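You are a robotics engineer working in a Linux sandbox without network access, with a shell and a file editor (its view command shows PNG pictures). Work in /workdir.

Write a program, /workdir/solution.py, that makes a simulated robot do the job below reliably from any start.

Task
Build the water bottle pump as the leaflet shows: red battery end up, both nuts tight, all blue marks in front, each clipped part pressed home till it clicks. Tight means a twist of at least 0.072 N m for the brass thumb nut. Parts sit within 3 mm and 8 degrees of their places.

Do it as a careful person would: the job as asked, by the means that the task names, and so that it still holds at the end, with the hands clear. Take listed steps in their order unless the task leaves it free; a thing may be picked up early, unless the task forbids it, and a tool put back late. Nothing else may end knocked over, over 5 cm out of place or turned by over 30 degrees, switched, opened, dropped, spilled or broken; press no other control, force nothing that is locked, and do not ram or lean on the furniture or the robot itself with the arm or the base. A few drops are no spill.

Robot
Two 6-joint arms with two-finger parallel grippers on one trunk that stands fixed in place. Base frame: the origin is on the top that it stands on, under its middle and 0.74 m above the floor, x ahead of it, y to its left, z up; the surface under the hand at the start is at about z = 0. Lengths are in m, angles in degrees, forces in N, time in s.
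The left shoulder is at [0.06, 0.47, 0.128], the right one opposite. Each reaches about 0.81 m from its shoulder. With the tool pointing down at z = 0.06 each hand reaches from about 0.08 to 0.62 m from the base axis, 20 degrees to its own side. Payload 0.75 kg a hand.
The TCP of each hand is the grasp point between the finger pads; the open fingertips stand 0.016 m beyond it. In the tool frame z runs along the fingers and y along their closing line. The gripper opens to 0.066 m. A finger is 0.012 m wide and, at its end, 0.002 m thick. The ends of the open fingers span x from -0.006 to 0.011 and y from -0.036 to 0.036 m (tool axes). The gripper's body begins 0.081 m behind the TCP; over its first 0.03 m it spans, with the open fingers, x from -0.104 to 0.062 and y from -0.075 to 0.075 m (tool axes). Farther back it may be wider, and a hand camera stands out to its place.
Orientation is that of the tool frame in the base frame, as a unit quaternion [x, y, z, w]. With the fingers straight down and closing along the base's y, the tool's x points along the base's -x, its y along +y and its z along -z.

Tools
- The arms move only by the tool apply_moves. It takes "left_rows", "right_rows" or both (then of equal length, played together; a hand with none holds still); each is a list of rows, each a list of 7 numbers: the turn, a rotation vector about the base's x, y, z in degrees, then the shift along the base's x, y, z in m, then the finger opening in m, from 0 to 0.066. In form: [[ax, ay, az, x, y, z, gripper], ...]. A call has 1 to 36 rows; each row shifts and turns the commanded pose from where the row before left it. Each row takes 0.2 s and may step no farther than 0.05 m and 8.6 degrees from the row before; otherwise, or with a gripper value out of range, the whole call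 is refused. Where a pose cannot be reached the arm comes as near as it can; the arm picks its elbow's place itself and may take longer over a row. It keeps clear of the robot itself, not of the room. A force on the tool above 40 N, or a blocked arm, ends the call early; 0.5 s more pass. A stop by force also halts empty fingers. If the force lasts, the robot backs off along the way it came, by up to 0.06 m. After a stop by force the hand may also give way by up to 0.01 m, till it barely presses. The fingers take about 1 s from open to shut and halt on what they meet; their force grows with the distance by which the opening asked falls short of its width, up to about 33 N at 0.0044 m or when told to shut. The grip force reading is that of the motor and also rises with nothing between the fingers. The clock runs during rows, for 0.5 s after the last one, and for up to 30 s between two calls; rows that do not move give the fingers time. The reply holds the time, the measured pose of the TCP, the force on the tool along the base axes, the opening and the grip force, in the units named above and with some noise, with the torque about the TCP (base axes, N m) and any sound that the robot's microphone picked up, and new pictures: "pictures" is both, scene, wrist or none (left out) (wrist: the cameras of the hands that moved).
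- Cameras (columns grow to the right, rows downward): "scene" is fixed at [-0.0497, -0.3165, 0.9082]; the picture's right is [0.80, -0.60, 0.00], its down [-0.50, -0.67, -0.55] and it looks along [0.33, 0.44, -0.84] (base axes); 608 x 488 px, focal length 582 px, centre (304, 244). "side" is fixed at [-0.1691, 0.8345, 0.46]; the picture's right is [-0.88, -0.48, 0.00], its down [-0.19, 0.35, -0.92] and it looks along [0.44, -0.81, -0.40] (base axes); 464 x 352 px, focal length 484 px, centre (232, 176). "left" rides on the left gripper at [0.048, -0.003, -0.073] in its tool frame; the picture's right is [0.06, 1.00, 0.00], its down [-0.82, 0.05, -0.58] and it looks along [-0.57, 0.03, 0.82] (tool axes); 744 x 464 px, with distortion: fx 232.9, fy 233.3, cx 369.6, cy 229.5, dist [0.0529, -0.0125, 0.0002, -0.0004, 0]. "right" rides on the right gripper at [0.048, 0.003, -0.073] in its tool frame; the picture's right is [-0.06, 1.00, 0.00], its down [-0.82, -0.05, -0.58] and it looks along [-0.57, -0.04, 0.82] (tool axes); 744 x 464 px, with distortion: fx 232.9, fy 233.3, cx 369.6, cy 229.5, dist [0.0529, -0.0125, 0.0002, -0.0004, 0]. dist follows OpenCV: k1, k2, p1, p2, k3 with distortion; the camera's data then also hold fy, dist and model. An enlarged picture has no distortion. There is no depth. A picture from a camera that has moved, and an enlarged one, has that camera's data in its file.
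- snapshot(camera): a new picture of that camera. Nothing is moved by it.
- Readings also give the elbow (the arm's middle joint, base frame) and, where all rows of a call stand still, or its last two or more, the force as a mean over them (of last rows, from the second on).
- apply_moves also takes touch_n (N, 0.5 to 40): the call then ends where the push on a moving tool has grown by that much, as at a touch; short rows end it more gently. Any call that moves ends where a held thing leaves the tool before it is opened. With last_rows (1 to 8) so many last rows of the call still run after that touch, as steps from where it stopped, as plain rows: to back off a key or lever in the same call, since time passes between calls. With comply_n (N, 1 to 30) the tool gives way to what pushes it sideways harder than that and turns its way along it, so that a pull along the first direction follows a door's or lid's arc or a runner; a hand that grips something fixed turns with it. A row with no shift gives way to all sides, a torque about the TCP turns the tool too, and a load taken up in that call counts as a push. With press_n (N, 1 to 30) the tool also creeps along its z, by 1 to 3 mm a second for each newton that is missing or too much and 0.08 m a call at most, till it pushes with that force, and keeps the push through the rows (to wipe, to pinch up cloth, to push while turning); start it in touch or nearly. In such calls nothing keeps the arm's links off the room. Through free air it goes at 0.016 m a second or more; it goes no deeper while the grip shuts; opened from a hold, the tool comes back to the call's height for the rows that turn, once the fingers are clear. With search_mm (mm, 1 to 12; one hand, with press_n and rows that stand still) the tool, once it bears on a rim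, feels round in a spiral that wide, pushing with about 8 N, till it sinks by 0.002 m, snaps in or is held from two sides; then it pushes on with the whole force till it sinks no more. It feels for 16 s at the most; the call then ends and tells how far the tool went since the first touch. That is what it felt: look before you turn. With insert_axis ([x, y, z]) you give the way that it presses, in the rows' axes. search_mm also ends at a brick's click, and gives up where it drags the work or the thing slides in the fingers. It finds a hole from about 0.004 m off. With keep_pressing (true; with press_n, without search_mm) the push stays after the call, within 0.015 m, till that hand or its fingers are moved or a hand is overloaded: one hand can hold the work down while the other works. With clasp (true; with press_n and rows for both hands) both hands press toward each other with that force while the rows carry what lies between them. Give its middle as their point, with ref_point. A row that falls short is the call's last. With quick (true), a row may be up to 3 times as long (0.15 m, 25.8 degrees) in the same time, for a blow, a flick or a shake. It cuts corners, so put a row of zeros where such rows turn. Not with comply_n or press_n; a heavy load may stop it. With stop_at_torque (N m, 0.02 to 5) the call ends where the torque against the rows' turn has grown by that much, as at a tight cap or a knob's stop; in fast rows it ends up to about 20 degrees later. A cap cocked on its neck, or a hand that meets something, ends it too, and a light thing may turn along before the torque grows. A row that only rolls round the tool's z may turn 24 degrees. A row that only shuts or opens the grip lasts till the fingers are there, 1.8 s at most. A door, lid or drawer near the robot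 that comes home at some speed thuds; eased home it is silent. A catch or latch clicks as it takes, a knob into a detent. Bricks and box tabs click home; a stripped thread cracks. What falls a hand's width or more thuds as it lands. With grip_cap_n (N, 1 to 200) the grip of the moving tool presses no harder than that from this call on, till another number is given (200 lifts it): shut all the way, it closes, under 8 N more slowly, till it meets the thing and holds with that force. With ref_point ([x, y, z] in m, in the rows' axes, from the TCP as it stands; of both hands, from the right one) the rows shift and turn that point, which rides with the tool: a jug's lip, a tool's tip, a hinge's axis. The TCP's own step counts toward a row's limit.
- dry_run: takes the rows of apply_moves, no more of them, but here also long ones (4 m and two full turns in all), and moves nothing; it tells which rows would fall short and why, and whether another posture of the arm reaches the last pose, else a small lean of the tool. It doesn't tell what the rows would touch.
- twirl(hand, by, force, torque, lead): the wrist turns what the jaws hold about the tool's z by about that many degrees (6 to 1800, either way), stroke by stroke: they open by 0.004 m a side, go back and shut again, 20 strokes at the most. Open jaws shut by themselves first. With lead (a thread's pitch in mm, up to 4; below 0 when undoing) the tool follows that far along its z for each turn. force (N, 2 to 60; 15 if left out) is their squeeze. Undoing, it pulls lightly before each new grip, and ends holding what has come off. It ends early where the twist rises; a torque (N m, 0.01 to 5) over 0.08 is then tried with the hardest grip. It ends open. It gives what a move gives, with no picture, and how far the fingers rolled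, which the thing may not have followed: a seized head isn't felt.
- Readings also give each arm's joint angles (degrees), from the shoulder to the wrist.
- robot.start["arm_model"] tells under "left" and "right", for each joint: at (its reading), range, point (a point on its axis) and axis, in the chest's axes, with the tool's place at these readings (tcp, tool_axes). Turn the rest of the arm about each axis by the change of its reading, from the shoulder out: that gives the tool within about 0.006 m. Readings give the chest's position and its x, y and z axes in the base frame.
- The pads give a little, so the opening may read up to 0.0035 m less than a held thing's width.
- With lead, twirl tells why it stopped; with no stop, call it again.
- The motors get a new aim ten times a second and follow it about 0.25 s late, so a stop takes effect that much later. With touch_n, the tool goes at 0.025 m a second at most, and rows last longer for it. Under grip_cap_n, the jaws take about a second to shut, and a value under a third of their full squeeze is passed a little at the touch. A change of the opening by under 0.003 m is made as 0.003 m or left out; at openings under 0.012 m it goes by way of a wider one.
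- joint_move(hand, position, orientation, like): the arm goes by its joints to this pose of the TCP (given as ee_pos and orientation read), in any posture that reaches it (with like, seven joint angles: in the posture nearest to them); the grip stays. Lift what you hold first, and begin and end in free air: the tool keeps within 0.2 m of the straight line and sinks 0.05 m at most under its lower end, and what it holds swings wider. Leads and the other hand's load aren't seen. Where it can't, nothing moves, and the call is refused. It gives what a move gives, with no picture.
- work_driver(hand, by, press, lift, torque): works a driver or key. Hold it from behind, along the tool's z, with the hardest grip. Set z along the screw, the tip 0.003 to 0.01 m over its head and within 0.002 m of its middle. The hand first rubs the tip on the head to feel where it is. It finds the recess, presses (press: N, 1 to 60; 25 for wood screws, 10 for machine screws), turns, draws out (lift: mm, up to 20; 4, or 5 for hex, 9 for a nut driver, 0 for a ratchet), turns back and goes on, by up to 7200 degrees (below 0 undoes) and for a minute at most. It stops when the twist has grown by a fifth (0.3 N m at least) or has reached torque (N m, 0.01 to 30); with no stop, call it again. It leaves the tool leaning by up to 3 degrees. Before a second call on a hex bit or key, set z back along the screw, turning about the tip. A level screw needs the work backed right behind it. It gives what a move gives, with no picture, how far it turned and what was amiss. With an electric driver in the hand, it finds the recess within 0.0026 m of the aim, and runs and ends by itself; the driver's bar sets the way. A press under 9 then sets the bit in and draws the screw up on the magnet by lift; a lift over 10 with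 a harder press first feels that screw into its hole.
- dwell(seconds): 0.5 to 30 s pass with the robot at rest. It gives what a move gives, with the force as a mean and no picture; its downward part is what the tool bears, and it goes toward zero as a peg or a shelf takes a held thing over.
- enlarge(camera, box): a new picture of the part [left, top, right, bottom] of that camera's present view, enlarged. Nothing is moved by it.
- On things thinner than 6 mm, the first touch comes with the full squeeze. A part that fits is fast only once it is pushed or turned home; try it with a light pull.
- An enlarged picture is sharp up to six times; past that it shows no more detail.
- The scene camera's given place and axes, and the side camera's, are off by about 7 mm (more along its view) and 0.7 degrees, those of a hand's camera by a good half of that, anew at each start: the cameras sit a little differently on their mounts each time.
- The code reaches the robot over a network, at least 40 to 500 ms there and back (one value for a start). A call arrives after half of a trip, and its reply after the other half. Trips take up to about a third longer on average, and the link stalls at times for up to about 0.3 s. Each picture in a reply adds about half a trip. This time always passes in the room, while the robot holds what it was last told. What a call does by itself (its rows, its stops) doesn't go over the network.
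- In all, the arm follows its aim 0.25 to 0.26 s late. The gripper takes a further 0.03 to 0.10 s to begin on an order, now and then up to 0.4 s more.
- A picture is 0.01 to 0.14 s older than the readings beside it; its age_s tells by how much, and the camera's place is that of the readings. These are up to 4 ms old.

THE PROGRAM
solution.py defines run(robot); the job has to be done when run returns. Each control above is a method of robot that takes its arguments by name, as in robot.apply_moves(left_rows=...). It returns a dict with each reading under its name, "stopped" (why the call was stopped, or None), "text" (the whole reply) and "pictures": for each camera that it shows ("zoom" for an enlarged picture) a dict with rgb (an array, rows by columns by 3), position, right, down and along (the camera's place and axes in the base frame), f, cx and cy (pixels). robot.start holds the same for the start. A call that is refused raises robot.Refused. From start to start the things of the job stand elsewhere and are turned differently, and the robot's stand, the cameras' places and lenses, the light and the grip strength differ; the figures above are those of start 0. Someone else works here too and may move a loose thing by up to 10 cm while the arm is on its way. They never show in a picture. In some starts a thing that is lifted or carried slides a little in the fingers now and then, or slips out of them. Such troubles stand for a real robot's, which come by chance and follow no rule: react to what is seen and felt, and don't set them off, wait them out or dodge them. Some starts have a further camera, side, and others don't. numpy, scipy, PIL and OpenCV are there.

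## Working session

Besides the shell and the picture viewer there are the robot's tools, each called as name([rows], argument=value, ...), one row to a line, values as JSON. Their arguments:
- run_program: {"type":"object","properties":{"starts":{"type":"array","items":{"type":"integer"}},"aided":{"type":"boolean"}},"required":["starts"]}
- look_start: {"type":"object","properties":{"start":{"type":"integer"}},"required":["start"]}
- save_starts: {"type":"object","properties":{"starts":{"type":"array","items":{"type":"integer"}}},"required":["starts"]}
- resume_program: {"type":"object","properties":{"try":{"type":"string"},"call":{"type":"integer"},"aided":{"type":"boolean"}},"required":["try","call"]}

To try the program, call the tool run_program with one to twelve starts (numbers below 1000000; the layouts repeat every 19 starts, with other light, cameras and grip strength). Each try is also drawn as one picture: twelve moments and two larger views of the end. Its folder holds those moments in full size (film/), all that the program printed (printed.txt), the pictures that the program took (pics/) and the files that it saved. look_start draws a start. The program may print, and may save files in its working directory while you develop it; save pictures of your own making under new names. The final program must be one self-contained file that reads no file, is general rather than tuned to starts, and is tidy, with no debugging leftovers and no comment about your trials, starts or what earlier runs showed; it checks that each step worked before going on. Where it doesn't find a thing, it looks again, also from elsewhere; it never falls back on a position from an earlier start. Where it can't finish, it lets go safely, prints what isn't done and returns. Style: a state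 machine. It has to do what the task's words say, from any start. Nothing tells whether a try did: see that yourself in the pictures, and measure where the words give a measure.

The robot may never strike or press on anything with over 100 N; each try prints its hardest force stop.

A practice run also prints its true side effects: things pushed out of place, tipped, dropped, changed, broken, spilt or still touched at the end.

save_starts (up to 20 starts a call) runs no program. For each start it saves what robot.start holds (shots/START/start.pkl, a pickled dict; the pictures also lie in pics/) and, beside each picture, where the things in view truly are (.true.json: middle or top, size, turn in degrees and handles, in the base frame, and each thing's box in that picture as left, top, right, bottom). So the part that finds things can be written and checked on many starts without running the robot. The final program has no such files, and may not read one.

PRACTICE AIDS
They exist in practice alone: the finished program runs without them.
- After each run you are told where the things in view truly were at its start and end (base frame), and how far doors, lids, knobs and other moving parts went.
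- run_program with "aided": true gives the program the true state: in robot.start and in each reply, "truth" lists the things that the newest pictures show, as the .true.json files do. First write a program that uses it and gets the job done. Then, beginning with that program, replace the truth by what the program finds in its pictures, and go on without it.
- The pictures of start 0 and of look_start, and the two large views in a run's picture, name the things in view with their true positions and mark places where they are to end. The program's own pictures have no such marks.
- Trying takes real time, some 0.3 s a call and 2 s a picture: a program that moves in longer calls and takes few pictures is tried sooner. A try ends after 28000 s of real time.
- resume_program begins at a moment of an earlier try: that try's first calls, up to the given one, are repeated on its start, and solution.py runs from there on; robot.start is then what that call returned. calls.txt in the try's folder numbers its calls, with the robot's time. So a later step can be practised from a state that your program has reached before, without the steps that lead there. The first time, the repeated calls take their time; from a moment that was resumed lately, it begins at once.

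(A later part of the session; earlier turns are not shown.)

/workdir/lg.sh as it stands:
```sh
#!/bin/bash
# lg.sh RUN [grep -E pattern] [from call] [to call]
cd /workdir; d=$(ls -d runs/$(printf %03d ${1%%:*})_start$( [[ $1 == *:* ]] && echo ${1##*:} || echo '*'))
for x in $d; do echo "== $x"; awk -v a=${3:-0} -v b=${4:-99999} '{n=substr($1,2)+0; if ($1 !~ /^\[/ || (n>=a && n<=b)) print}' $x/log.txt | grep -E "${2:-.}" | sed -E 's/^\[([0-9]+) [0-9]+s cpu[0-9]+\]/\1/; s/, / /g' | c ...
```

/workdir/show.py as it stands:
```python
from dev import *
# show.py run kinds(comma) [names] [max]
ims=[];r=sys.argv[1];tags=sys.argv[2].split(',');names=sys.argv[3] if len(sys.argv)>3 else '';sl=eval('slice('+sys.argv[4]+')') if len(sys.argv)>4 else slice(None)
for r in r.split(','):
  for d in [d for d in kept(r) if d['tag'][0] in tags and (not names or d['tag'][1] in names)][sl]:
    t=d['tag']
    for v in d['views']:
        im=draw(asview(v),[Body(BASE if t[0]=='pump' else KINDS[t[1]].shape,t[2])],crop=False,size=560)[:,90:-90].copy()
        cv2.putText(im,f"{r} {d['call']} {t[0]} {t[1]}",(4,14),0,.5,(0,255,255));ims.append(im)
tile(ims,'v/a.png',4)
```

View /workdir/v/b.png

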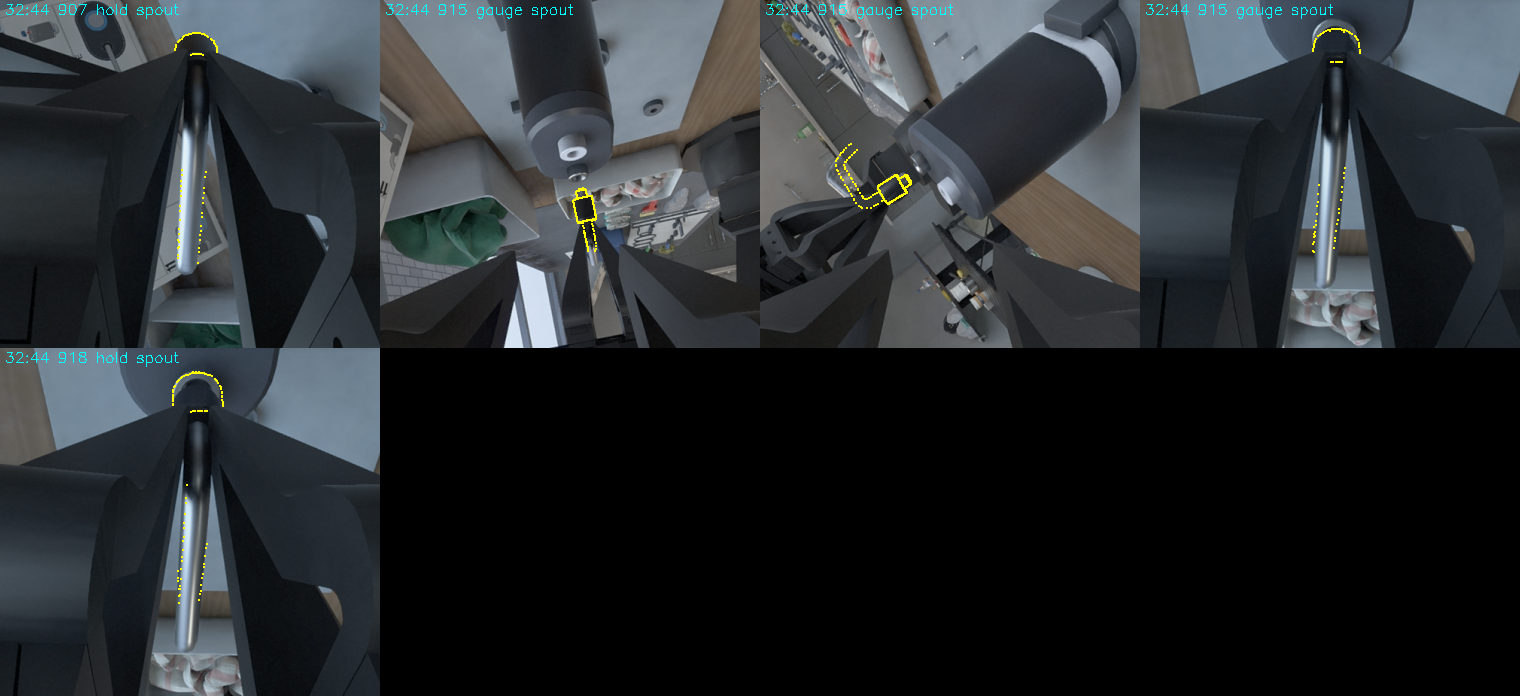

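View /workdir/v/a.png

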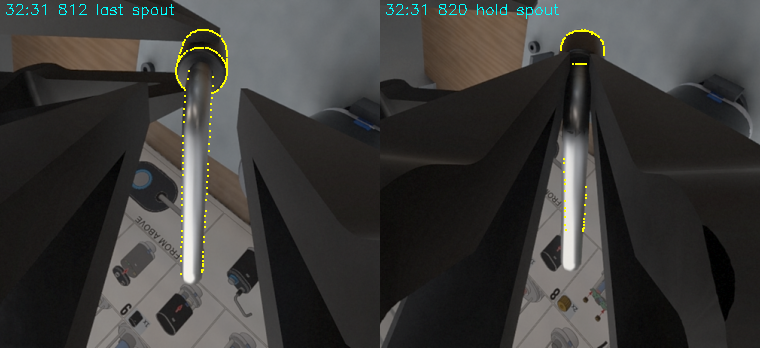

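```bash
cd /workdir && export OMP_NUM_THREADS=1 OPENBLAS_NUM_THREADS=1; grep -E "(hold|gauge) [a-z]+ \[1.0, (0\.9[3-9]|[1-9])" runs/0{24,26,32}_*/log.txt | sed -E 's/runs.0//; s/_start/:/; s/.log.txt:\[([0-9]+)[^]]*\]/ \1/; s/,//g' | cut -c1-140; python3 show.py 32:41 gauge spout 2,4; cp v/a.png v/b.png; W=150 ./lg.sh 32:41 "inspect|identif" 325 410 | head -14; python3 show.py 32:41 inspect spacer 0,2
```

```text
24:20 98 gauge valve [1.0 0.98] 0.619 108 [1.17 1.63 0.01 -0.88 0.06 0.65] 13.8
24:25 335 hold spacer [1.0 0.93] 0.48 77 [-0.17 -0.92 0.01 -0.94 -0.03 0.04] 10.8
26:19 361 gauge spacer [1.0 0.96] 0.669 266 [0.03 0.33 0.0 -0.54 0.2 -0.17] 10.6
26:19 591 hold shell [1.0 1.01] 0.728 136 [1.26 0.78 5.11 -1.2 0.48 1.13] 2.6
26:20 995 hold key [1.0 0.99] 0.456 92 [0.01 -0.48 0.0 -0.32 -0.06 0.47] 21.8
26:21 407 hold nut [1.0 0.94] 0.622 74 [-0.13 0.02 0.01 1.04 -0.06 -0.24] 12.6
26:24 591 hold shell [1.0 0.94] 0.663 140 [-0.31 -0.82 -3.81 -1.09 0.25 0.63] 2.6
26:24 889 gauge key [1.0 1.06] 0.609 161 [-0.02 -0.12 -0.06 0.47 0.08 -1.22] 21.8
26:26 409 hold nut [1.0 1.03] 0.602 77 [-0.04 0.89 -0.01 0.83 0.09 -3.2] 13.2
26:28 299 hold spacer [1.0 1.01] 0.475 74 [1.1 -1.03 -0.0 -2.42 -1.0 1.78] 10.6
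26:28 599 hold nut [1.0 1.01] 0.68 70 [0.07 -3.18 -0.02 1.03 0.14 -1.71] 12.5
26:29 749 hold spout [1.0 0.94] 0.517 94 [0.06 0.63 0.03 0.01 0.16 -0.41] 6.0
26:29 829 hold key [1.0 0.96] 0.448 96 [-0.01 0.25 -0.0 -0.48 -0.13 0.25] 21.9
26:29 838 gauge key [1.0 0.95] 0.554 168 [1.05 -0.39 0.58 0.85 0.34 -1.42] 21.9
32:31 199 hold head [1.0 0.97] 0.557 249 [-0.09 0.99 -0.05 0.51 0.17 -0.64] 24.9
32:31 445 hold nut [1.0 1.0] 0.698 71 [0.03 0.82 -0.01 0.46 0.12 -2.27] 12.9
32:31 643 hold shell [1.0 0.93] 0.647 180 [-0.41 0.26 3.11 -1.14 3.47 -0.45] 2.8
32:31 646 hold shell [1.0 0.98] 0.452 177 [0.44 -0.46 1.18 -1.24 1.07 0.44] 2.8
32:31 820 hold spout [1.0 1.03] 0.515 77 [0.01 13.22 -0.22 2.03 0.2 -0.84] 5.8
32:32 183 gauge head [1.0 0.93] 0.498 217 [-0.66 0.66 0.01 0.58 0.07 -0.12] 24.8
32:32 323 hold spacer [1.0 0.97] 0.506 73 [0.23 -2.45 -0.0 -1.98 -0.33 0.05] 10.8
32:32 406 hold nut [1.0 0.98] 0.586 81 [-0.09 -0.14 0.01 -0.12 -0.1 -0.73] 13.3
32:33 410 hold nut [1.0 0.94] 0.596 74 [-0.07 0.11 -0.01 -0.07 0.1 -0.88] 12.5
32:33 625 hold shell [1.0 0.94] 0.651 165 [0.69 0.27 -0.18 -0.08 0.09 -0.31] 2.6
32:34 747 hold spout [1.0 2.24] 0.359 105 [0.16 11.01 0.0 -1.27 0.24 5.25] 13.5
32:34 750 hold spout [1.0 1.35] 0.621 106 [-0.15 12.2 -0.19 0.22 -0.12 -5.89] 13.5
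32:36 659 hold shell [1.0 1.82] 0.571 127 [-3.27 6.95 3.04 2.06 7.27 -7.41] 2.8
32:41 685 hold shell [1.0 1.7] 0.805 161 [0.79 -0.65 -7.04 3.22 -0.09 0.9] 2.6
32:44 725 hold shell [1.0 0.97] 0.614 130 [-1.06 0.18 3.88 -0.44 5.99 0.36] 2.7
32:44 729 hold shell [1.0 0.97] 0.536 131 [0.82 0.54 -0.15 1.14 -1.09 -0.2] 2.7
32:44 915 gauge spout [1.0 1.01] 0.373 336 [0.19 11.03 1.25 3.6 0.28 -1.15] 5.9
32:44 918 hold spout [1.0 0.94] 0.437 92 [1.58 3.97 -1.15 3.15 -0.69 0.34] 5.9
32:44 921 hold spout [1.0 0.94] 0.549 92 [-0.01 -2.47 -0.36 -0.45 -0.18 0.73] 5.9
32:44 944 hold spout [1.0 4.72] 0.657 82 [0.73 -3.61 -0.46 -6.73 -0.69 1.22] 5.9
32:46 253 hold motor [1.0 1.07] 0.518 138 [0.0 1.19 -0.14 0.03 -0.02 -0.53] 22.4
32:46 311 gauge motor [1.0 1.13] 0.435 217 [0.79 0.63 -0.65 1.96 -0.1 1.76] 22.4
32:46 516 hold nut [1.0 0.95] 0.606 71 [-0.01 0.04 0.0 -0.07 -0.02 -0.82] 12.6
32:46 604 hold nut [1.0 1.03] 0.687 75 [-0.11 0.54 0.01 0.37 -0.06 -2.27] 13.2
32:46 743 gauge shell [1.0 1.27] 0.776 647 [-0.72 -0.06 -0.15 2.45 0.18 5.46] 56.3
32:46 891 hold spout [1.0 0.99] 0.469 96 [0.27 0.42 -0.28 0.51 -0.1 0.01] 5.9
32:49 332 hold motor [1.0 1.01] 0.664 122 [-0.41 -0.89 0.16 -0.24 0.57 1.1] 22.7
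32:49 704 hold shell [1.0 1.35] 0.524 192 [-1.06 -1.84 3.75 1.01 -1.62 1.68] 2.2
32:49 708 hold shell [1.0 0.97] 0.759 188 [-2.43 1.57 2.08 0.77 1.3 1.48] 2.2
== runs/032_start41
331 inspect spacer 0.317 [0.27 0.3 0.28] [3.13 -0.83 -6.43] [-1.0 -0.0 0.0]
333 identify spacer 0.364 1 0.648 [440.22 -127.6 8.25]
333 identify spacer 0.341 1 0.813 [441.19 -122.85 12.1]
333 identify spacer 0.339 1 0.813 [441.24 -122.82 11.5]
333 identify spacer 0.305 1 0.0 [345.56 -220.62 15.29]
335 identify spacer 0.397 1 0.525 [381.84 -93.37 13.57]
335 identified spacer
341 inspect spacer 0.336 [0.3 0.34 0.31] [-0.56 2.34 -0.51] [-1.0 0.0 -0.0]
343 identify spacer 0.357 1 0.622 [442.73 -122.51 6.1]
343 identify spacer 0.372 1 0.63 [442.6 -123.13 11.86]
343 identify spacer 0.372 1 0.63 [442.6 -123.13 11.85]
345 identify spacer 0.392 1 0.591 [384.04 -90.96 13.37]
345 identified spacer
```

View /workdir/v/b.png

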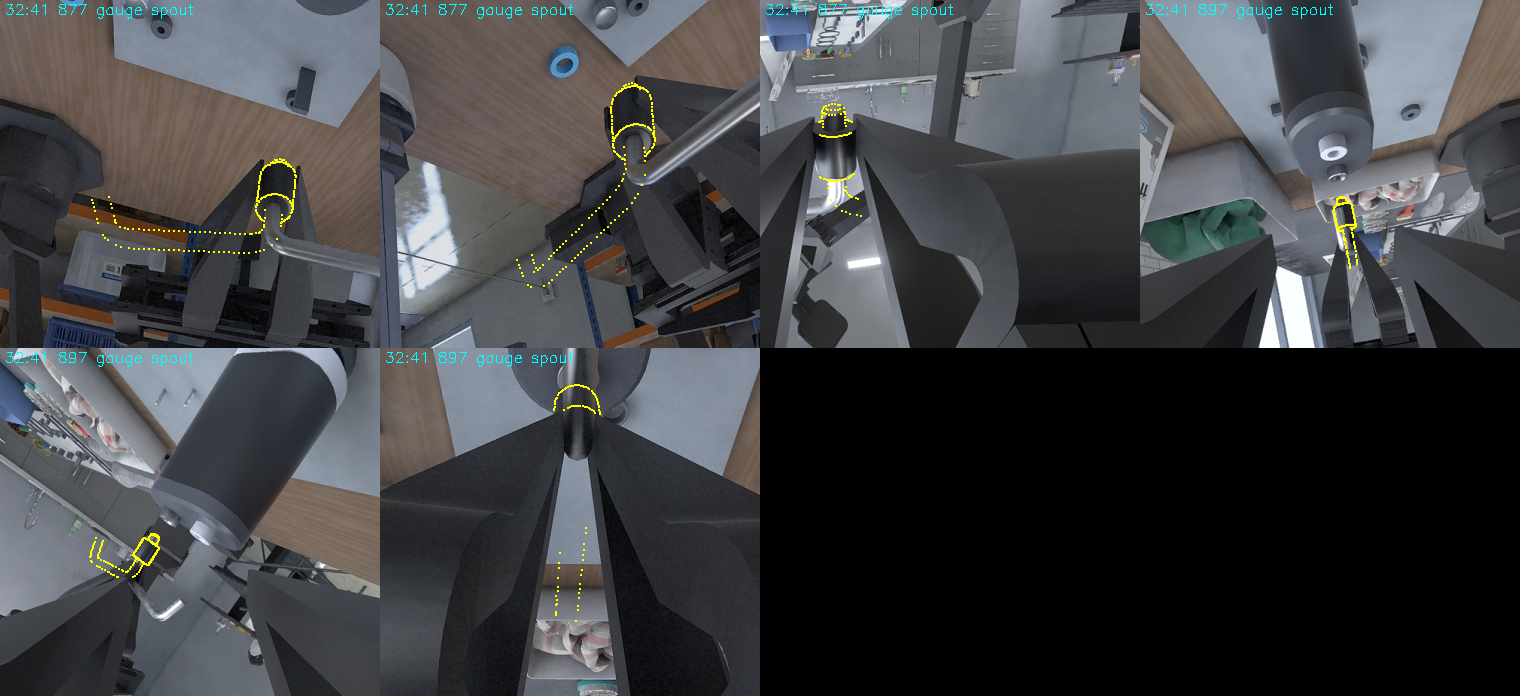

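View /workdir/v/a.png

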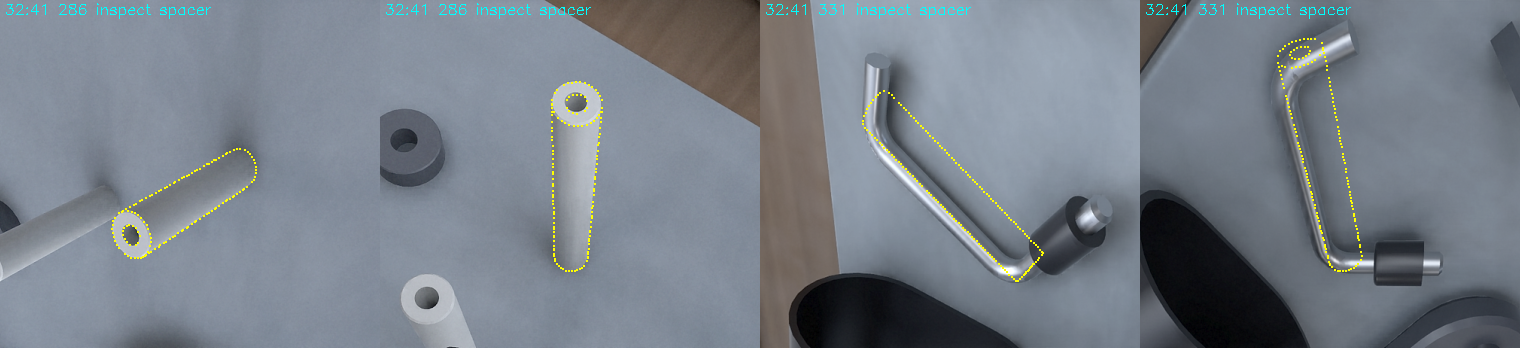

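```bash
cd /workdir && wc -l src/*.py && cat src/a_geom.py src/b_shapes.py src/c_parts.py src/c_tkinds.py
```

```text
   153 src/a_geom.py
   219 src/b_shapes.py
    47 src/c_parts.py
   119 src/c_tkinds.py
   284 src/d_vision.py
   291 src/e_arm.py
   201 src/f_cell.py
   281 src/g_find.py
   225 src/h_plan.py
   132 src/i_handle.py
   176 src/j_fit.py
   167 src/k_job.py
  2295 total
import itertools
from dataclasses import dataclass, replace
from functools import lru_cache

import cv2
import numpy as np
from scipy.spatial import ConvexHull
from scipy.spatial.transform import Rotation

MM = 0.001
DEG = np.pi / 180
EX, EY, EZ = np.eye(3)


# ---------------------------------------------------------------------------
# Geometry: poses are 4 x 4 matrices, twists are [turn, shift]
# ---------------------------------------------------------------------------

def norm(v):
    return np.sqrt((np.asarray(v) ** 2).sum(-1))


def unit(v):
    return v / np.maximum(norm(v), 1e-12)[..., None]


def rot(vector):
    return cv2.Rodrigues(np.asarray(vector, float))[0]


def rotvec(matrix):
    return Rotation.from_matrix(matrix[..., :3, :3]).as_rotvec()


def pose(R=None, p=(0, 0, 0)):
    T = np.eye(4)
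    if R is not None:
        T[:3, :3] = R
    T[:3, 3] = p
    return T


def shift(x=0.0, y=0.0, z=0.0):
    return pose(None, (x, y, z))


def turn(axis, degrees):
    return pose(rot(np.asarray(axis) * degrees * DEG))


def inv(T):
    return np.linalg.inv(T)


def apply(T, points):
    return np.asarray(points) @ T[:3, :3].T + T[:3, 3]


def nudged(T, twist):
    """T turned about its own origin and shifted, both along the outer axes."""
    return pose(rot(twist[:3]) @ T[:3, :3], T[:3, 3] + twist[3:])


def twist_between(A, B):
    return np.r_[rotvec(B[:3, :3] @ A[:3, :3].T), B[:3, 3] - A[:3, 3]]


def swing(a, b):
    """The shortest rotation that takes direction a to direction b."""
    axis = np.cross(a, b)
    if norm(axis) < 1e-9:
        return np.eye(3) if a @ b > 0 else rot(np.pi * unit(np.cross(a, EX + 0.3 * EY)))
    return rot(unit(axis) * np.arctan2(norm(axis), a @ b))


def angle(a, b):
    return np.arctan2(norm(np.cross(a, b)), np.dot(a, b))


def ball(middle, radius):
    """Points on a sphere."""
    return middle + radius * unit(np.array([way for way in itertools.product((-1.0, 0.0, 1.0), repeat=3) if any(way)]))


def level_grid(xs, ys, step):
    return np.array([(x, y, 0) for y in np.arange(*ys, step) for x in np.arange(*xs, step)])


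def wrap(a):
    return (a + np.pi) % (2 * np.pi) - np.pi


class Chain:
    """Kinematics of one arm: waist, shoulder, elbow and a three-axis wrist."""

    JOINTS = [0, 1, 3, 4, 5, 6]

    def __init__(self, model, chest):
        at = np.array(model["at"])[self.JOINTS] * DEG
        points = np.array(model["point"])[self.JOINTS] + chest
        axes = np.array(model["axis"])[self.JOINTS]
        self.shoulder, elbow, wrist = points[1], points[2], points[4]
        tcp = np.array(model["tcp"]) + chest
        self.upper, self.fore, self.hand = norm(elbow - self.shoulder), norm(wrist - elbow), norm(tcp - wrist)
        self.signs = np.sign([axes[0, 2], 1, 1, axes[3] @ (wrist - elbow), 1, axes[5] @ (tcp - wrist)])
        self.limits = np.sort(np.array(model["range"])[self.JOINTS] * DEG * self.signs[:, None], axis=1)
        rise = elbow - self.shoulder
        self.crook = np.arctan2(rise @ np.cross(axes[1], EZ), rise[2]) - at[1]

    def from_reading(self, angles):
        return np.array(angles)[self.JOINTS] * DEG * self.signs

    def to_reading(self, q):
        return np.insert(q * self.signs / DEG, 2, 0.0).tolist()

    def links(self, q):
        """The tool's pose, and a point on and the direction of each joint's axis."""
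        R1 = rot(EZ * q[0])
        R3 = R1 @ rot(EY * (q[1] + q[2]))
        R4 = R3 @ rot(EZ * q[3])
        R6 = R4 @ rot(EY * q[4]) @ rot(EZ * q[5])
        elbow = self.shoulder + self.upper * (R1 @ rot(EY * (q[1] + self.crook)))[:, 2]
        wrist = elbow + self.fore * R3[:, 2]
        points = np.array([self.shoulder, self.shoulder, elbow, wrist, wrist, wrist])
        axes = np.array([EZ, R1[:, 1], R1[:, 1], R3[:, 2], R4[:, 1], R6[:, 2]])
        return pose(R6, wrist + self.hand * R6[:, 2]), points, axes

    def forward(self, q):
        return self.links(q)[0]

    def jacobian(self, q):
        T, points, axes = self.links(q)
        return np.vstack([axes.T, np.cross(axes, T[:3, 3] - points).T])

    def inverse(self, T):
        """Joint angles for one tool pose or many; out of reach, the arm is stretched."""
        R = T[..., :3, :3]
        w = T[..., :3, 3] - self.hand * R[..., 2] - self.shoulder
        reach = norm(w)
        q0 = np.arctan2(w[..., 1], w[..., 0])
        cosine = (reach ** 2 - self.upper ** 2 - self.fore ** 2) / (2 * self.upper * self.fore)
        bend = np.arccos(np.clip(cosine, -1, 1))
        lean = (np.arccos(w[..., 2] / reach)
                - np.arctan2(self.fore * np.sin(bend), self.upper + self.fore * np.cos(bend)))
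        forearm = Rotation.from_euler("ZY", np.stack([q0, lean + bend], -1).reshape(-1, 2)).as_matrix()
        W = np.swapaxes(forearm.reshape(R.shape), -1, -2) @ R
        return np.stack([q0, lean - self.crook, bend + self.crook, np.arctan2(W[..., 1, 2], W[..., 0, 2]),
                         np.arccos(np.clip(W[..., 2, 2], -1, 1)), np.arctan2(W[..., 2, 1], -W[..., 2, 0])], -1)

    def room(self, q):
        """How far (rad) the joints are from their limits and from a stretched elbow or wrist."""
        room = np.minimum(q - self.limits[:, 0], self.limits[:, 1] - q).min(-1)
        return np.minimum(room, np.minimum(q[..., 2] - self.crook, q[..., 4]) - 10 * DEG)


# ---------------------------------------------------------------------------
# Shapes: they give the edges to look for and the distances to keep
# ---------------------------------------------------------------------------

CORE = -999.0


def spaced(length, step):
    """Fractions that divide a length into pieces of about one step."""
    count = max(1, round(length / step))
    return (np.arange(count) + 0.5) / count


class Solid:
    """A profile of (radius, height) corners in mm, swept round a rectangle of half sizes `half`.

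    The profile runs anticlockwise; the radius CORE fills the middle.  `paint` names the colour of
    all faces, or of each face in turn."""

    def __init__(self, profile, paint, half=(0, 0), at=(0, 0, 0), step=1.0, rims=True):
        self.corners = np.array([complex(*corner) for corner in profile]) * MM
        self.half, self.step = np.array(half) * MM, step * MM
        self.at = at if np.shape(at) == (4, 4) else pose(None, np.array(at) * MM)
        self.back = inv(self.at)
        sides = np.roll(self.corners, -1) - self.corners
        self.lengths = np.abs(sides)
        self.ways = sides / self.lengths
        self.normals = -1j * self.ways
        self.real = self.corners.real > 0.5 * CORE * MM
        self.paint = np.resize(paint.split(), len(profile))
        extent = self.half + self.corners.real.max()
        self.box = apply(self.at, list(itertools.product(
            (-extent[0], extent[0]), (-extent[1], extent[1]), (self.corners.imag.min(), self.corners.imag.max()))))
        self.hubs = self.half * np.array([[1, 1], [-1, 1], [-1, -1], [1, -1]])
        self.rims = np.concatenate([self.rim(i) for i in np.flatnonzero(self.real)], axis=1)
        if not rims:
            self.rims = self.rims[:, :0]

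    def loop(self, corner, step):
        """Points round the solid at one place of the profile, with their level outward directions."""
        feet, outward = [], []
        for k in range(4):
            if corner.real > 0:
                turns = (k + spaced(corner.real * np.pi / 2, step)) * np.pi / 2
                feet.append(np.tile(self.hubs[k], (len(turns), 1)))
                outward.append(turns)
            side = self.hubs[(k + 1) % 4] - self.hubs[k]
            if norm(side) > 0:
                inset = max(0.0, -corner.real)
                along = inset + spaced(norm(side) - 2 * inset, step) * (norm(side) - 2 * inset)
                feet.append(self.hubs[k] + np.outer(along, unit(side)))
                outward.append(np.full(len(along), (k + 1) * np.pi / 2))
        feet, turns = np.vstack(feet), np.concatenate(outward)
        outward = np.column_stack([np.cos(turns), np.sin(turns), 0 * turns])
        return np.column_stack([feet, np.full(len(feet), corner.imag)]) + corner.real * outward, outward

    def rim(self, i):
        """Points, tangents and the two faces' normals along the edge at corner i."""
        points, outward = self.loop(self.corners[i], self.step)
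        faces = [n.real * outward + n.imag * EZ for n in (self.normals[i - 1], self.normals[i])]
        return np.array([points, np.cross(EZ, outward), *faces])

    def outline(self, eye):
        """The same along the lines where a curved face turns away from the eye."""
        lines = []
        for i in np.flatnonzero(self.real & np.roll(self.real, -1) & (self.normals.real > 0.2)):
            if self.lengths[i] < 0.9 * self.step:
                continue
            start, n = self.corners[i], self.normals[i]
            along = start + spaced(self.lengths[i], self.step) * self.lengths[i] * self.ways[i]
            for k, hub in enumerate(self.hubs):
                if start.real == 0:
                    pairs = [(k * np.pi / 2, (k + 1) * np.pi / 2)]
                else:
                    sight = complex(*(eye[:2] - hub))
                    cosine = (start.real - n.imag * (eye[2] - start.imag) / n.real) / (abs(sight) + 1e-9)
                    turns = np.angle(sight) + np.array([-1, 1]) * np.arccos(np.clip(cosine, -1, 1))
                    pairs = [(t, t) for t in turns if abs(cosine) < 1 and int(t // (np.pi / 2)) % 4 == k]
                for pair in pairs:
                    out = [np.array([np.cos(t), np.sin(t), 0]) for t in pair]
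                    points = np.r_[hub, 0] + np.outer(along.real, out[0]) + np.outer(along.imag, EZ)
                    rest = [self.ways[i].real * out[0] + self.ways[i].imag * EZ]
                    rest += [n.real * o + n.imag * EZ for o in out]
                    lines.append(np.array([points, *(np.broadcast_to(v, points.shape) for v in rest)]))
        return lines

    def edges(self, eye):
        """Points, tangents and outward directions of the edges that face the eye."""
        eye = apply(self.back, eye)
        points, tangents, first, second = np.concatenate([self.rims, *self.outline(eye)], axis=1)
        sight = unit(eye - points)
        facing = np.maximum((sight * first).sum(1), (sight * second).sum(1)) > -1e-6
        R = self.at[:3, :3]
        return np.array([apply(self.at, points), tangents @ R.T, unit(first + second) @ R.T])[:, facing]

    def skin(self, step):
        """Points spread over the faces, with their normals and paints."""
        inner = -self.half.min()
        for i in np.flatnonzero(self.real | np.roll(self.real, -1)):
            start, end = (complex(max(c.real, inner), c.imag) for c in np.roll(self.corners, -i)[:2])
            if abs(end - start) > 1.4 * MM:
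                for t in spaced(abs(end - start), step):
                    points, outward = self.loop(start + t * (end - start), step)
                    normals = self.normals[i].real * outward + self.normals[i].imag * EZ
                    yield apply(self.at, points), normals @ self.at[:3, :3].T, np.full(len(points), self.paint[i])

    def distance(self, points):
        points = apply(self.back, points)
        x, y = np.abs(points[:, 0]) - self.half[0], np.abs(points[:, 1]) - self.half[1]
        radius = np.hypot(np.maximum(x, 0), np.maximum(y, 0)) + np.minimum(np.maximum(x, y), 0)
        local = ((radius + 1j * points[:, 2])[:, None] - self.corners) * self.ways.conj()
        gaps = np.abs(local - np.clip(local.real, 0, self.lengths))
        nearest = np.arange(len(points)), gaps.argmin(1)
        return np.where(local.imag[nearest] > 1e-9, -1, 1) * gaps[nearest]


def block(size, at, paint, step=1.0):
    """A box of `size` whose underside has its middle at `at`, in mm."""
    return Solid([(CORE, 0), (0, 0), (0, size[2]), (CORE, size[2])], paint, (size[0] / 2, size[1] / 2), at, step)


def filled(profile, paint, **options):
    return Solid([(CORE, profile[0][1]), *profile, (CORE, profile[-1][1])], paint, **options)


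def tube(inner, outer, bottom, top, paint, **options):
    return Solid([(inner, bottom), (outer, bottom), (outer, top), (inner, top)], paint, **options)


def bar(start, end, radius, paint):
    start, end = np.array(start, float), np.array(end, float)
    at = pose(swing(EZ, unit(end - start)), start * MM)
    return filled([(radius, 0), (radius, norm(end - start))], paint, at=at, step=2, rims=False)


class Volume:
    """Something within the bounds of some corners that can tell its `distance` from points."""

    def __init__(self, corners):
        self.low, self.high = corners.min(0), corners.max(0)
        self.middle, self.radius = (self.low + self.high) / 2, norm(self.high - self.low) / 2

    def hides(self, points, eye):
        """Which points cannot be seen from the eye because of it."""
        rays = unit(eye - points) + 1e-12
        crossings = np.array([self.low - points, self.high - points]) / rays
        travelled = np.maximum(crossings.min(0).max(1), 0.0) + 0.1 * MM
        end = np.minimum(crossings.max(0).min(1), norm(eye - points))
        hidden = np.zeros(len(points), bool)
        live = np.flatnonzero(travelled < end)
        for k in range(24):
            if len(live) == 0:
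                break
            gaps = self.distance(points[live] + travelled[live, None] * rays[live])
            hidden[live] = gaps < 0
            travelled[live] += gaps + (0.4 + 0.12 * k) * MM
            live = live[(gaps >= 0) & (travelled[live] < end[live])]
        return hidden


class Shape(Volume):
    def __init__(self, *solids):
        super().__init__(np.vstack([solid.box for solid in solids]))
        self.solids = solids
        skin = [patch for solid in solids for patch in solid.skin(max(2.5 * MM, self.radius / 14))]
        self.points, self.normals, self.paints = (np.concatenate(column) for column in zip(*skin))
        self.hull = np.vstack([self.points, *(apply(solid.at, solid.rims[0, ::3]) for solid in solids)])

    def edges(self, eye):
        return np.concatenate([solid.edges(eye) for solid in self.solids], axis=1)

    def distance(self, points, far=0.02):
        """Signed distance; beyond `far` it is only a lower bound."""
        gaps = norm(np.maximum(np.maximum(self.low - points, points - self.high), 0))
        near = gaps < far
        if near.any():
            gaps[near] = np.min([solid.distance(points[near]) for solid in self.solids], axis=0)
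        return gaps


@dataclass(eq=False)
class Body:
    shape: Volume
    T: np.ndarray

    @property
    def middle(self):
        return apply(self.T, self.shape.middle)

    def distance(self, points, far=0.02):
        return self.shape.distance((points - self.T[:3, 3]) @ self.T[:3, :3], far)

    def hides(self, points, eye):
        back = inv(self.T)
        return self.shape.hides(apply(back, points), apply(back, eye))


def lofted(*slices):
    """The corners of level rectangles, each given as (z, x from, x to, y from, y to) in mm."""
    return np.array([(x, y, z) for z, *ends in slices for x in ends[:2] for y in ends[2:]]) * MM


class Hulls(Volume):
    """The union of the convex hulls of sets of corners."""

    def __init__(self, *corner_sets):
        super().__init__(np.vstack(corner_sets))
        hulls = [ConvexHull(corners) for corners in corner_sets]
        planes = [np.unique(hull.equations.round(5), axis=0) for hull in hulls]
        self.planes, self.firsts = np.vstack(planes), np.cumsum([0, *map(len, planes[:-1])])
        sides = [hull.points[np.delete(face, k)] for hull in hulls for i, face in enumerate(hull.simplices)
                 for k, j in enumerate(hull.neighbors[i]) if i < j and norm(hull.equations[i] - hull.equations[j]) > 1e-4]
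        self.points = np.vstack([*corner_sets, *(a + np.outer(spaced(norm(b - a), 14 * MM), b - a) for a, b in sides)])

    def distance(self, points, far=None):
        gaps = self.planes[:, :3] @ points.T + self.planes[:, 3:]
        return np.min([part.max(0) for part in np.split(gaps, self.firsts[1:])], axis=0)


# ---------------------------------------------------------------------------
# The kit's parts, in mm, each upright as it sits in the pump with its front toward -x
# ---------------------------------------------------------------------------

OVAL = (0, 18)
BASE = Shape(
    filled([(28.55, 23.45), (28.55, 33.95), (25.4, 33.95), (25.4, 37.25), (23.3, 39.95)], "pale", half=OVAL, step=2),
    Solid([(8.05, 39.95), (12.4, 39.95), (12.4, 45.8), (9.35, 45.95), (8.05, 43.65)], "pale", at=(0, 11, 0)),
    Solid([(9.4, 39.95), (12.1, 39.95), (12.1, 53.85), (10.7, 53.95), (9.4, 51.65)], "dark", at=(0, -15.5, 0)),
    *(filled([(1.98, 39.95), (1.98, 116.5)], "steel", at=(0, y, 0), rims=False) for y in (-34, 34)))
VALVE = Shape(filled([(7.52, 0.15), (7.52, 11.2), (4, 14.8)], "red"))
BATTERY = Shape(filled([(8.91, 0.4), (8.91, 53.5), (8.91, 62.9)], "blue blue red red red"),
                filled([(3.93, 62.9), (3.93, 64.5)], "steel"))
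HEAD = Shape(Solid([(CORE, 9), (8.2, 9), (8.2, 0), (13, 0), (13, 8.95), (13, 12.05), (13, 21.6), (12.6, 22.1),
                    (5.6, 22.1), (4.4, 19.5), (4.4, 15), (CORE, 15)], "dark" + " cream" * 3 + " dark" + " cream" * 7))
MOTOR = Shape(filled([(2.7, 0), (3.75, 1), (3.75, 5.4)], "brass"),
              filled([(12, 5.4), (12, 34.35), (12, 38.8)], "steel steel dark dark dark"))
SPACER = Shape(tube(2.58, 5.97, 0, 66.9, "white"))
NUT = Shape(Solid([(2.4, 0), (7.2, 0), (7.3, 9.5), (6.9, 10), (2.4, 10)], "brass"))
RING = Shape(Solid([(9.7, 0), (16, 0), (16, 7.5), (15.6, 8), (9.7, 8)], "sky"))
KEY = Shape(filled([(2.9, 0), (2.9, 5.5)], "steel"), filled([(11.75, 5.5), (11.75, 13.2), (11.2, 14)], "steel"))
SHELL = Shape(tube(26, 28.5, 0, 94.4, "gloss gloss gloss dark", half=OVAL, step=2))
SHELL_MARK = np.array([(-28.7, y, z) for y in range(-5, 6, 2) for z in (3, 5.5, 8)]) * MM
SHELL_TURNS = shift(*SHELL.middle) @ np.array([np.eye(4), *(turn(axis, 180) for axis in np.eye(3))]) @ shift(*-SHELL.middle)
LID = Shape(
    filled([(25.4, 0), (25.4, 5.9), (28.5, 5.9), (28.5, 15.4), (26.05, 18)], "dark", half=OVAL, step=2),
    Solid([(3.3, 18), (8.87, 18), (8.87, 26.3), (4.5, 26.4), (3.3, 24.8)], "white", at=(0, -16, 0)),
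    Solid([(4.4, 18), (8.03, 18), (8.03, 26), (5.6, 26), (4.4, 23.8)], "steel", at=(0, 26, 0)))
SPOUT_LINE = [(0, 0, 23.9), (0, 0, 35.3), (0, 2.5, 40.1), (0, 7.1, 42.65), (0, 56.3, 48.5), (0, 60.8, 47.6),
              (0, 64.5, 44.2), (0, 70.4, 29.45)]
SPOUT_ARM = unit(np.subtract(SPOUT_LINE[4], SPOUT_LINE[3]))
SPOUT = Shape(filled([(2.75, 0.1), (3.82, 1.2), (3.82, 7)], "steel"), filled([(7.33, 7), (7.33, 23.9)], "dark", step=0.6),
              *(bar(a, b, 3.47, "steel") for a, b in zip(SPOUT_LINE, SPOUT_LINE[1:])))
CIRCUIT = Shape(
    block((21.9, 79.9, 1.6), (0, 0, 0), "green"), *(block((9.1, 40.1, 1.6), (x, 0, 0), "green") for x in (-15.5, 15.5)),
    block((13.8, 13.8, 8.6), (0, 0, 1.6), "dark"), block((8.2, 14.1, 0.3), (-16, 0, 6.2), "blue"),
    filled([(3.05, 10.2), (3.05, 11.7)], "red"), *(tube(3, 3.01, 0, 1.6, "green", at=(0, y, 0)) for y in (-34, 34)))
BOARD_TOP = 9 * MM
BOARD = Shape(block((269.7, 619.7, 8.7), (-20, 0, -9), "board", step=6))
HOLDERS = [Shape(solid) for solid in (
    tube(9.55, 13, 0.4, 11, "dark", at=(-35, 100, 0)), tube(4.55, 13.05, 0.4, 7, "dark", at=(-105, 225, 0)),
    tube(3.7, 10.5, 0.4, 8, "dark", at=(-105, -245, 0)), tube(4.3, 9.4, 0.2, 8.8, "dark", at=(50, -283, 0)),
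    block((15.8, 6, 43.6), (50, -246, 0), "dark", step=2), tube(35, 35.95, 0, 13, "dark", step=2),
    *(block((31.6, 7.1, 11.8), (50, y, 0), "dark", step=2) for y in (141.8, 188.2)),
    *(block((8.9, 33.5, 28.5), (x, 0, 0), "dark", step=2) for x in (-33.4, 33.4)))]


FINGERTIP = np.array([2.5, 0, 15.7]) * MM
DOWN = np.diag([-1.0, 1.0, -1.0])


@dataclass(eq=False)
class Grasp:
    """The tool's pose in a part's frame; only a `final` grasp will do for fitting the part."""
    T: np.ndarray
    width: float
    cost: float
    final: bool

    @property
    def is_pinch(self):
        return self.width < 5.5 * MM


def grasps(point, width, bites, pitches, facings=(0,), final=True, offset=2, axis=EZ, cost=0.0):
    """Grasps of a point (mm) on an axis that the fingertips pass by each bite, pitched either way about the closing line."""
    return [Grasp(pose(swing(EZ, axis), np.array(point) * MM) @ turn(EZ, facing) @ turn(EY, pitch) @ pose(DOWN)
                  @ shift(-offset * MM, 0, bite * MM - FINGERTIP[2]), width * MM, cost + 0.25 * rank, final)
            for rank, bite in enumerate(bites) for facing in facings for pitch in sorted({*pitches, *np.negative(pitches)})]


def pinches(*settings):
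    """Grasps of the shell's wall at its round sides, each by its pitch and the fingertips' x and depth (mm).

    They go only so deep that the inner finger, which widens toward its root, stays clear of the rim."""
    return [Grasp(way_round @ shift(0, 44.5 * MM, SHELL.high[2]) @ turn(EZ, facing) @ shift(x * MM, 0, -depth * MM)
                  @ turn(EY, pitch) @ pose(DOWN) @ shift(*-FINGERTIP), 5 * MM, 0.12 * rank, False)
            for rank, (pitch, x, depth) in enumerate(settings) for facing in (0, 180) for way_round in SHELL_TURNS]


@dataclass(eq=False)
class Kind:
    """What there is to know of a kind of part.

    `cue` is the paint that gives it away (None: only its edges do), `tilts` are the ways in which it may be found,
    `rests` those in which it may be put down, and `entry` is how far above its seat (mm) it first meets the pump.
    A part that clips in has `pushes`, the ways of setting the fingertips on it.
    Some parts can be `passed` from hand to hand."""
    shape: Shape
    cue: str
    tilts: tuple
    rests: tuple
    entry: float
    grasps: list
    pushes: list = ()
    round: bool = True
    passed: bool = False


def pushes(height, opening, facings=(0,)):
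    return grasps((0, 0, height), opening, (0,), (0, 10), facings, offset=2.5)


def asides(heights, width, bites, ends=None):
    """Grasps for turning a round part over or getting it out of a corner: at each height, or else by its ends."""
    choices = [grasp for rank, height in enumerate(heights)
               for grasp in grasps((0, 0, height), width, bites, TURNING, final=False, cost=0.3 * (rank > 0))]
    if ends:
        choices += grasps((0, 0, np.mean(ends)), np.ptp(ends), (2, -2), (0,), (0, 180), final=False, axis=EY, cost=0.3)
    return choices


FLATS, BROADSIDES = (90, 270), (0, 15, 35, 145, 165, 180, 195, 215, 325, 345)
UPRIGHT, TURNING = (0, 15, 30, 45), (40, 50, 70, 90, 110, 130, 140, 165)
KINDS = dict(
    valve=Kind(VALVE, "red", (0, 25, 90, 180), (0, 90), 6.1, grasps((0, 0, 9.5), 15, (3,), UPRIGHT) + asides((6,), 15, (3,))),
    battery=Kind(BATTERY, "red", (0, 90, 180), (0, 90), 14,
                 grasps((0, 0, 54), 17.8, (7, 3.5), UPRIGHT) + asides((32, 16, 48), 17.8, (4,))),
    head=Kind(HEAD, "cream", (0, 25, 90, 155, 180), (0, 90), 8.5,
              grasps((0, 0, 13), 26, (7, 4), UPRIGHT) + asides((11,), 26, (7, 3), (0, 22.1)), pushes(22.1, 16)),
    motor=Kind(MOTOR, None, (0, 90, 180), (90,), 5.4,
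               grasps((0, 0, 26), 24, (7, 4), UPRIGHT) + asides((22, 13, 31), 24, (6, 3), (0, 38.8)), pushes(38.8, 13)),
    spacer=Kind(SPACER, None, (0, 90), (0, 90), 77,
                grasps((0, 0, 57), 11.9, (7, 3), (0, 15, 30)) + asides((45, 22), 11.9, (3.5, 2))),
    circuit=Kind(CIRCUIT, "green", (0,), (0,), 10,
                 grasps((0, 0, 0.8), 40.1, (7, 0.5), (0, 15), FLATS)
                 + grasps((0, 0, 6), 13.8, (3,), (0, 20), (0, 180), final=False), round=False),
    nut=Kind(NUT, "brass", (0, 90), (0,), 8.5,
             grasps((0, 0, 6), 14.5, (4,), (0,), offset=0) + grasps((0, 0, 6.5), 14.5, (3, 1.5), (0, 20, 40, 50), final=False)),
    shell=Kind(SHELL, "dark", (0, -90), (0, 180), 85,
               grasps((0, 0, 82), 57, (7,), UPRIGHT, FLATS) + grasps((0, 0, 14), 57, (7,), (135, 150), FLATS, final=False)
               + pinches((-40, 7.5, 7.4), (30, -7, 6.7), (-46, 7.9, 5.3), (38, -7.6, 4), (-54, 9.5, 3), (46, -9.8, 2.4)),
               pushes(94.4, 64, (56, 124, 236, 304)), round=False, passed=True),
    lid=Kind(LID, "dark", (0, 180), (0,), 5.9, grasps((0, 0, 12), 57, (2.5,), (0, 15, 30), FLATS), pushes(18, 34, FLATS),
             round=False),
    spout=Kind(SPOUT, None, (0, 90, -90), (90, -90), 7,
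               grasps((0, 0, 31), 6.9, (4,), (0, 15, 30), (90,)) + grasps((0, 0, 31), 6.9, (4,), (0, 15, 30), (270,), cost=0.3)
               + grasps((0, 0, 32), 6.9, (4,), (45,), FLATS)
               + grasps((0, 0, 13), 14.7, (4.5, 3), (90, 105, 120), BROADSIDES, final=False)
               + grasps((0, 38, 46.3), 6.9, (3.5, 1.8), (45, 65, 85, 125), BROADSIDES, final=False, axis=SPOUT_ARM),
               grasps((0, 0, 30), 6.9, (4,), (0,), FLATS, offset=0), round=False, passed=True),
    ring=Kind(RING, "sky", (0, 25, 90), (0,), 8.3, grasps((0, 0, 5), 32, (3, 1.8), UPRIGHT)),
    key=Kind(KEY, None, (0, 30, 90, 180), (0,), 5.5, grasps((0, 0, 10), 23.5, (2.5, 1.5), UPRIGHT), pushes(14, 13)))

# The leaflet's steps: each part and its seat in the base's frame.
STEPS = [("valve", 11, 41), ("battery", -15.5, 40.1), ("head", 11, 46.5), ("motor", 11, 63.2), ("spacer", 34, 39.95),
         ("spacer", -34, 39.95), ("circuit", 0, 107.4), ("nut", 34, 109), ("nut", -34, 109), ("shell", 0, 33.95),
         ("lid", 0, 122.45), ("spout", 26, 141.45), ("ring", -16, 140.45), ("key", -16, 143.25)]


@dataclass(eq=False)
class Part(Body):
    """A part of the kit; its pose is None while it is not known."""
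    name: str
    seat: np.ndarray
    pushed: int = 0
    strokes: int = 0
    secured: bool = False
    fitted: bool = False
    mark_seen: bool = False

    @property
    def kind(self):
        return KINDS[self.name]
```

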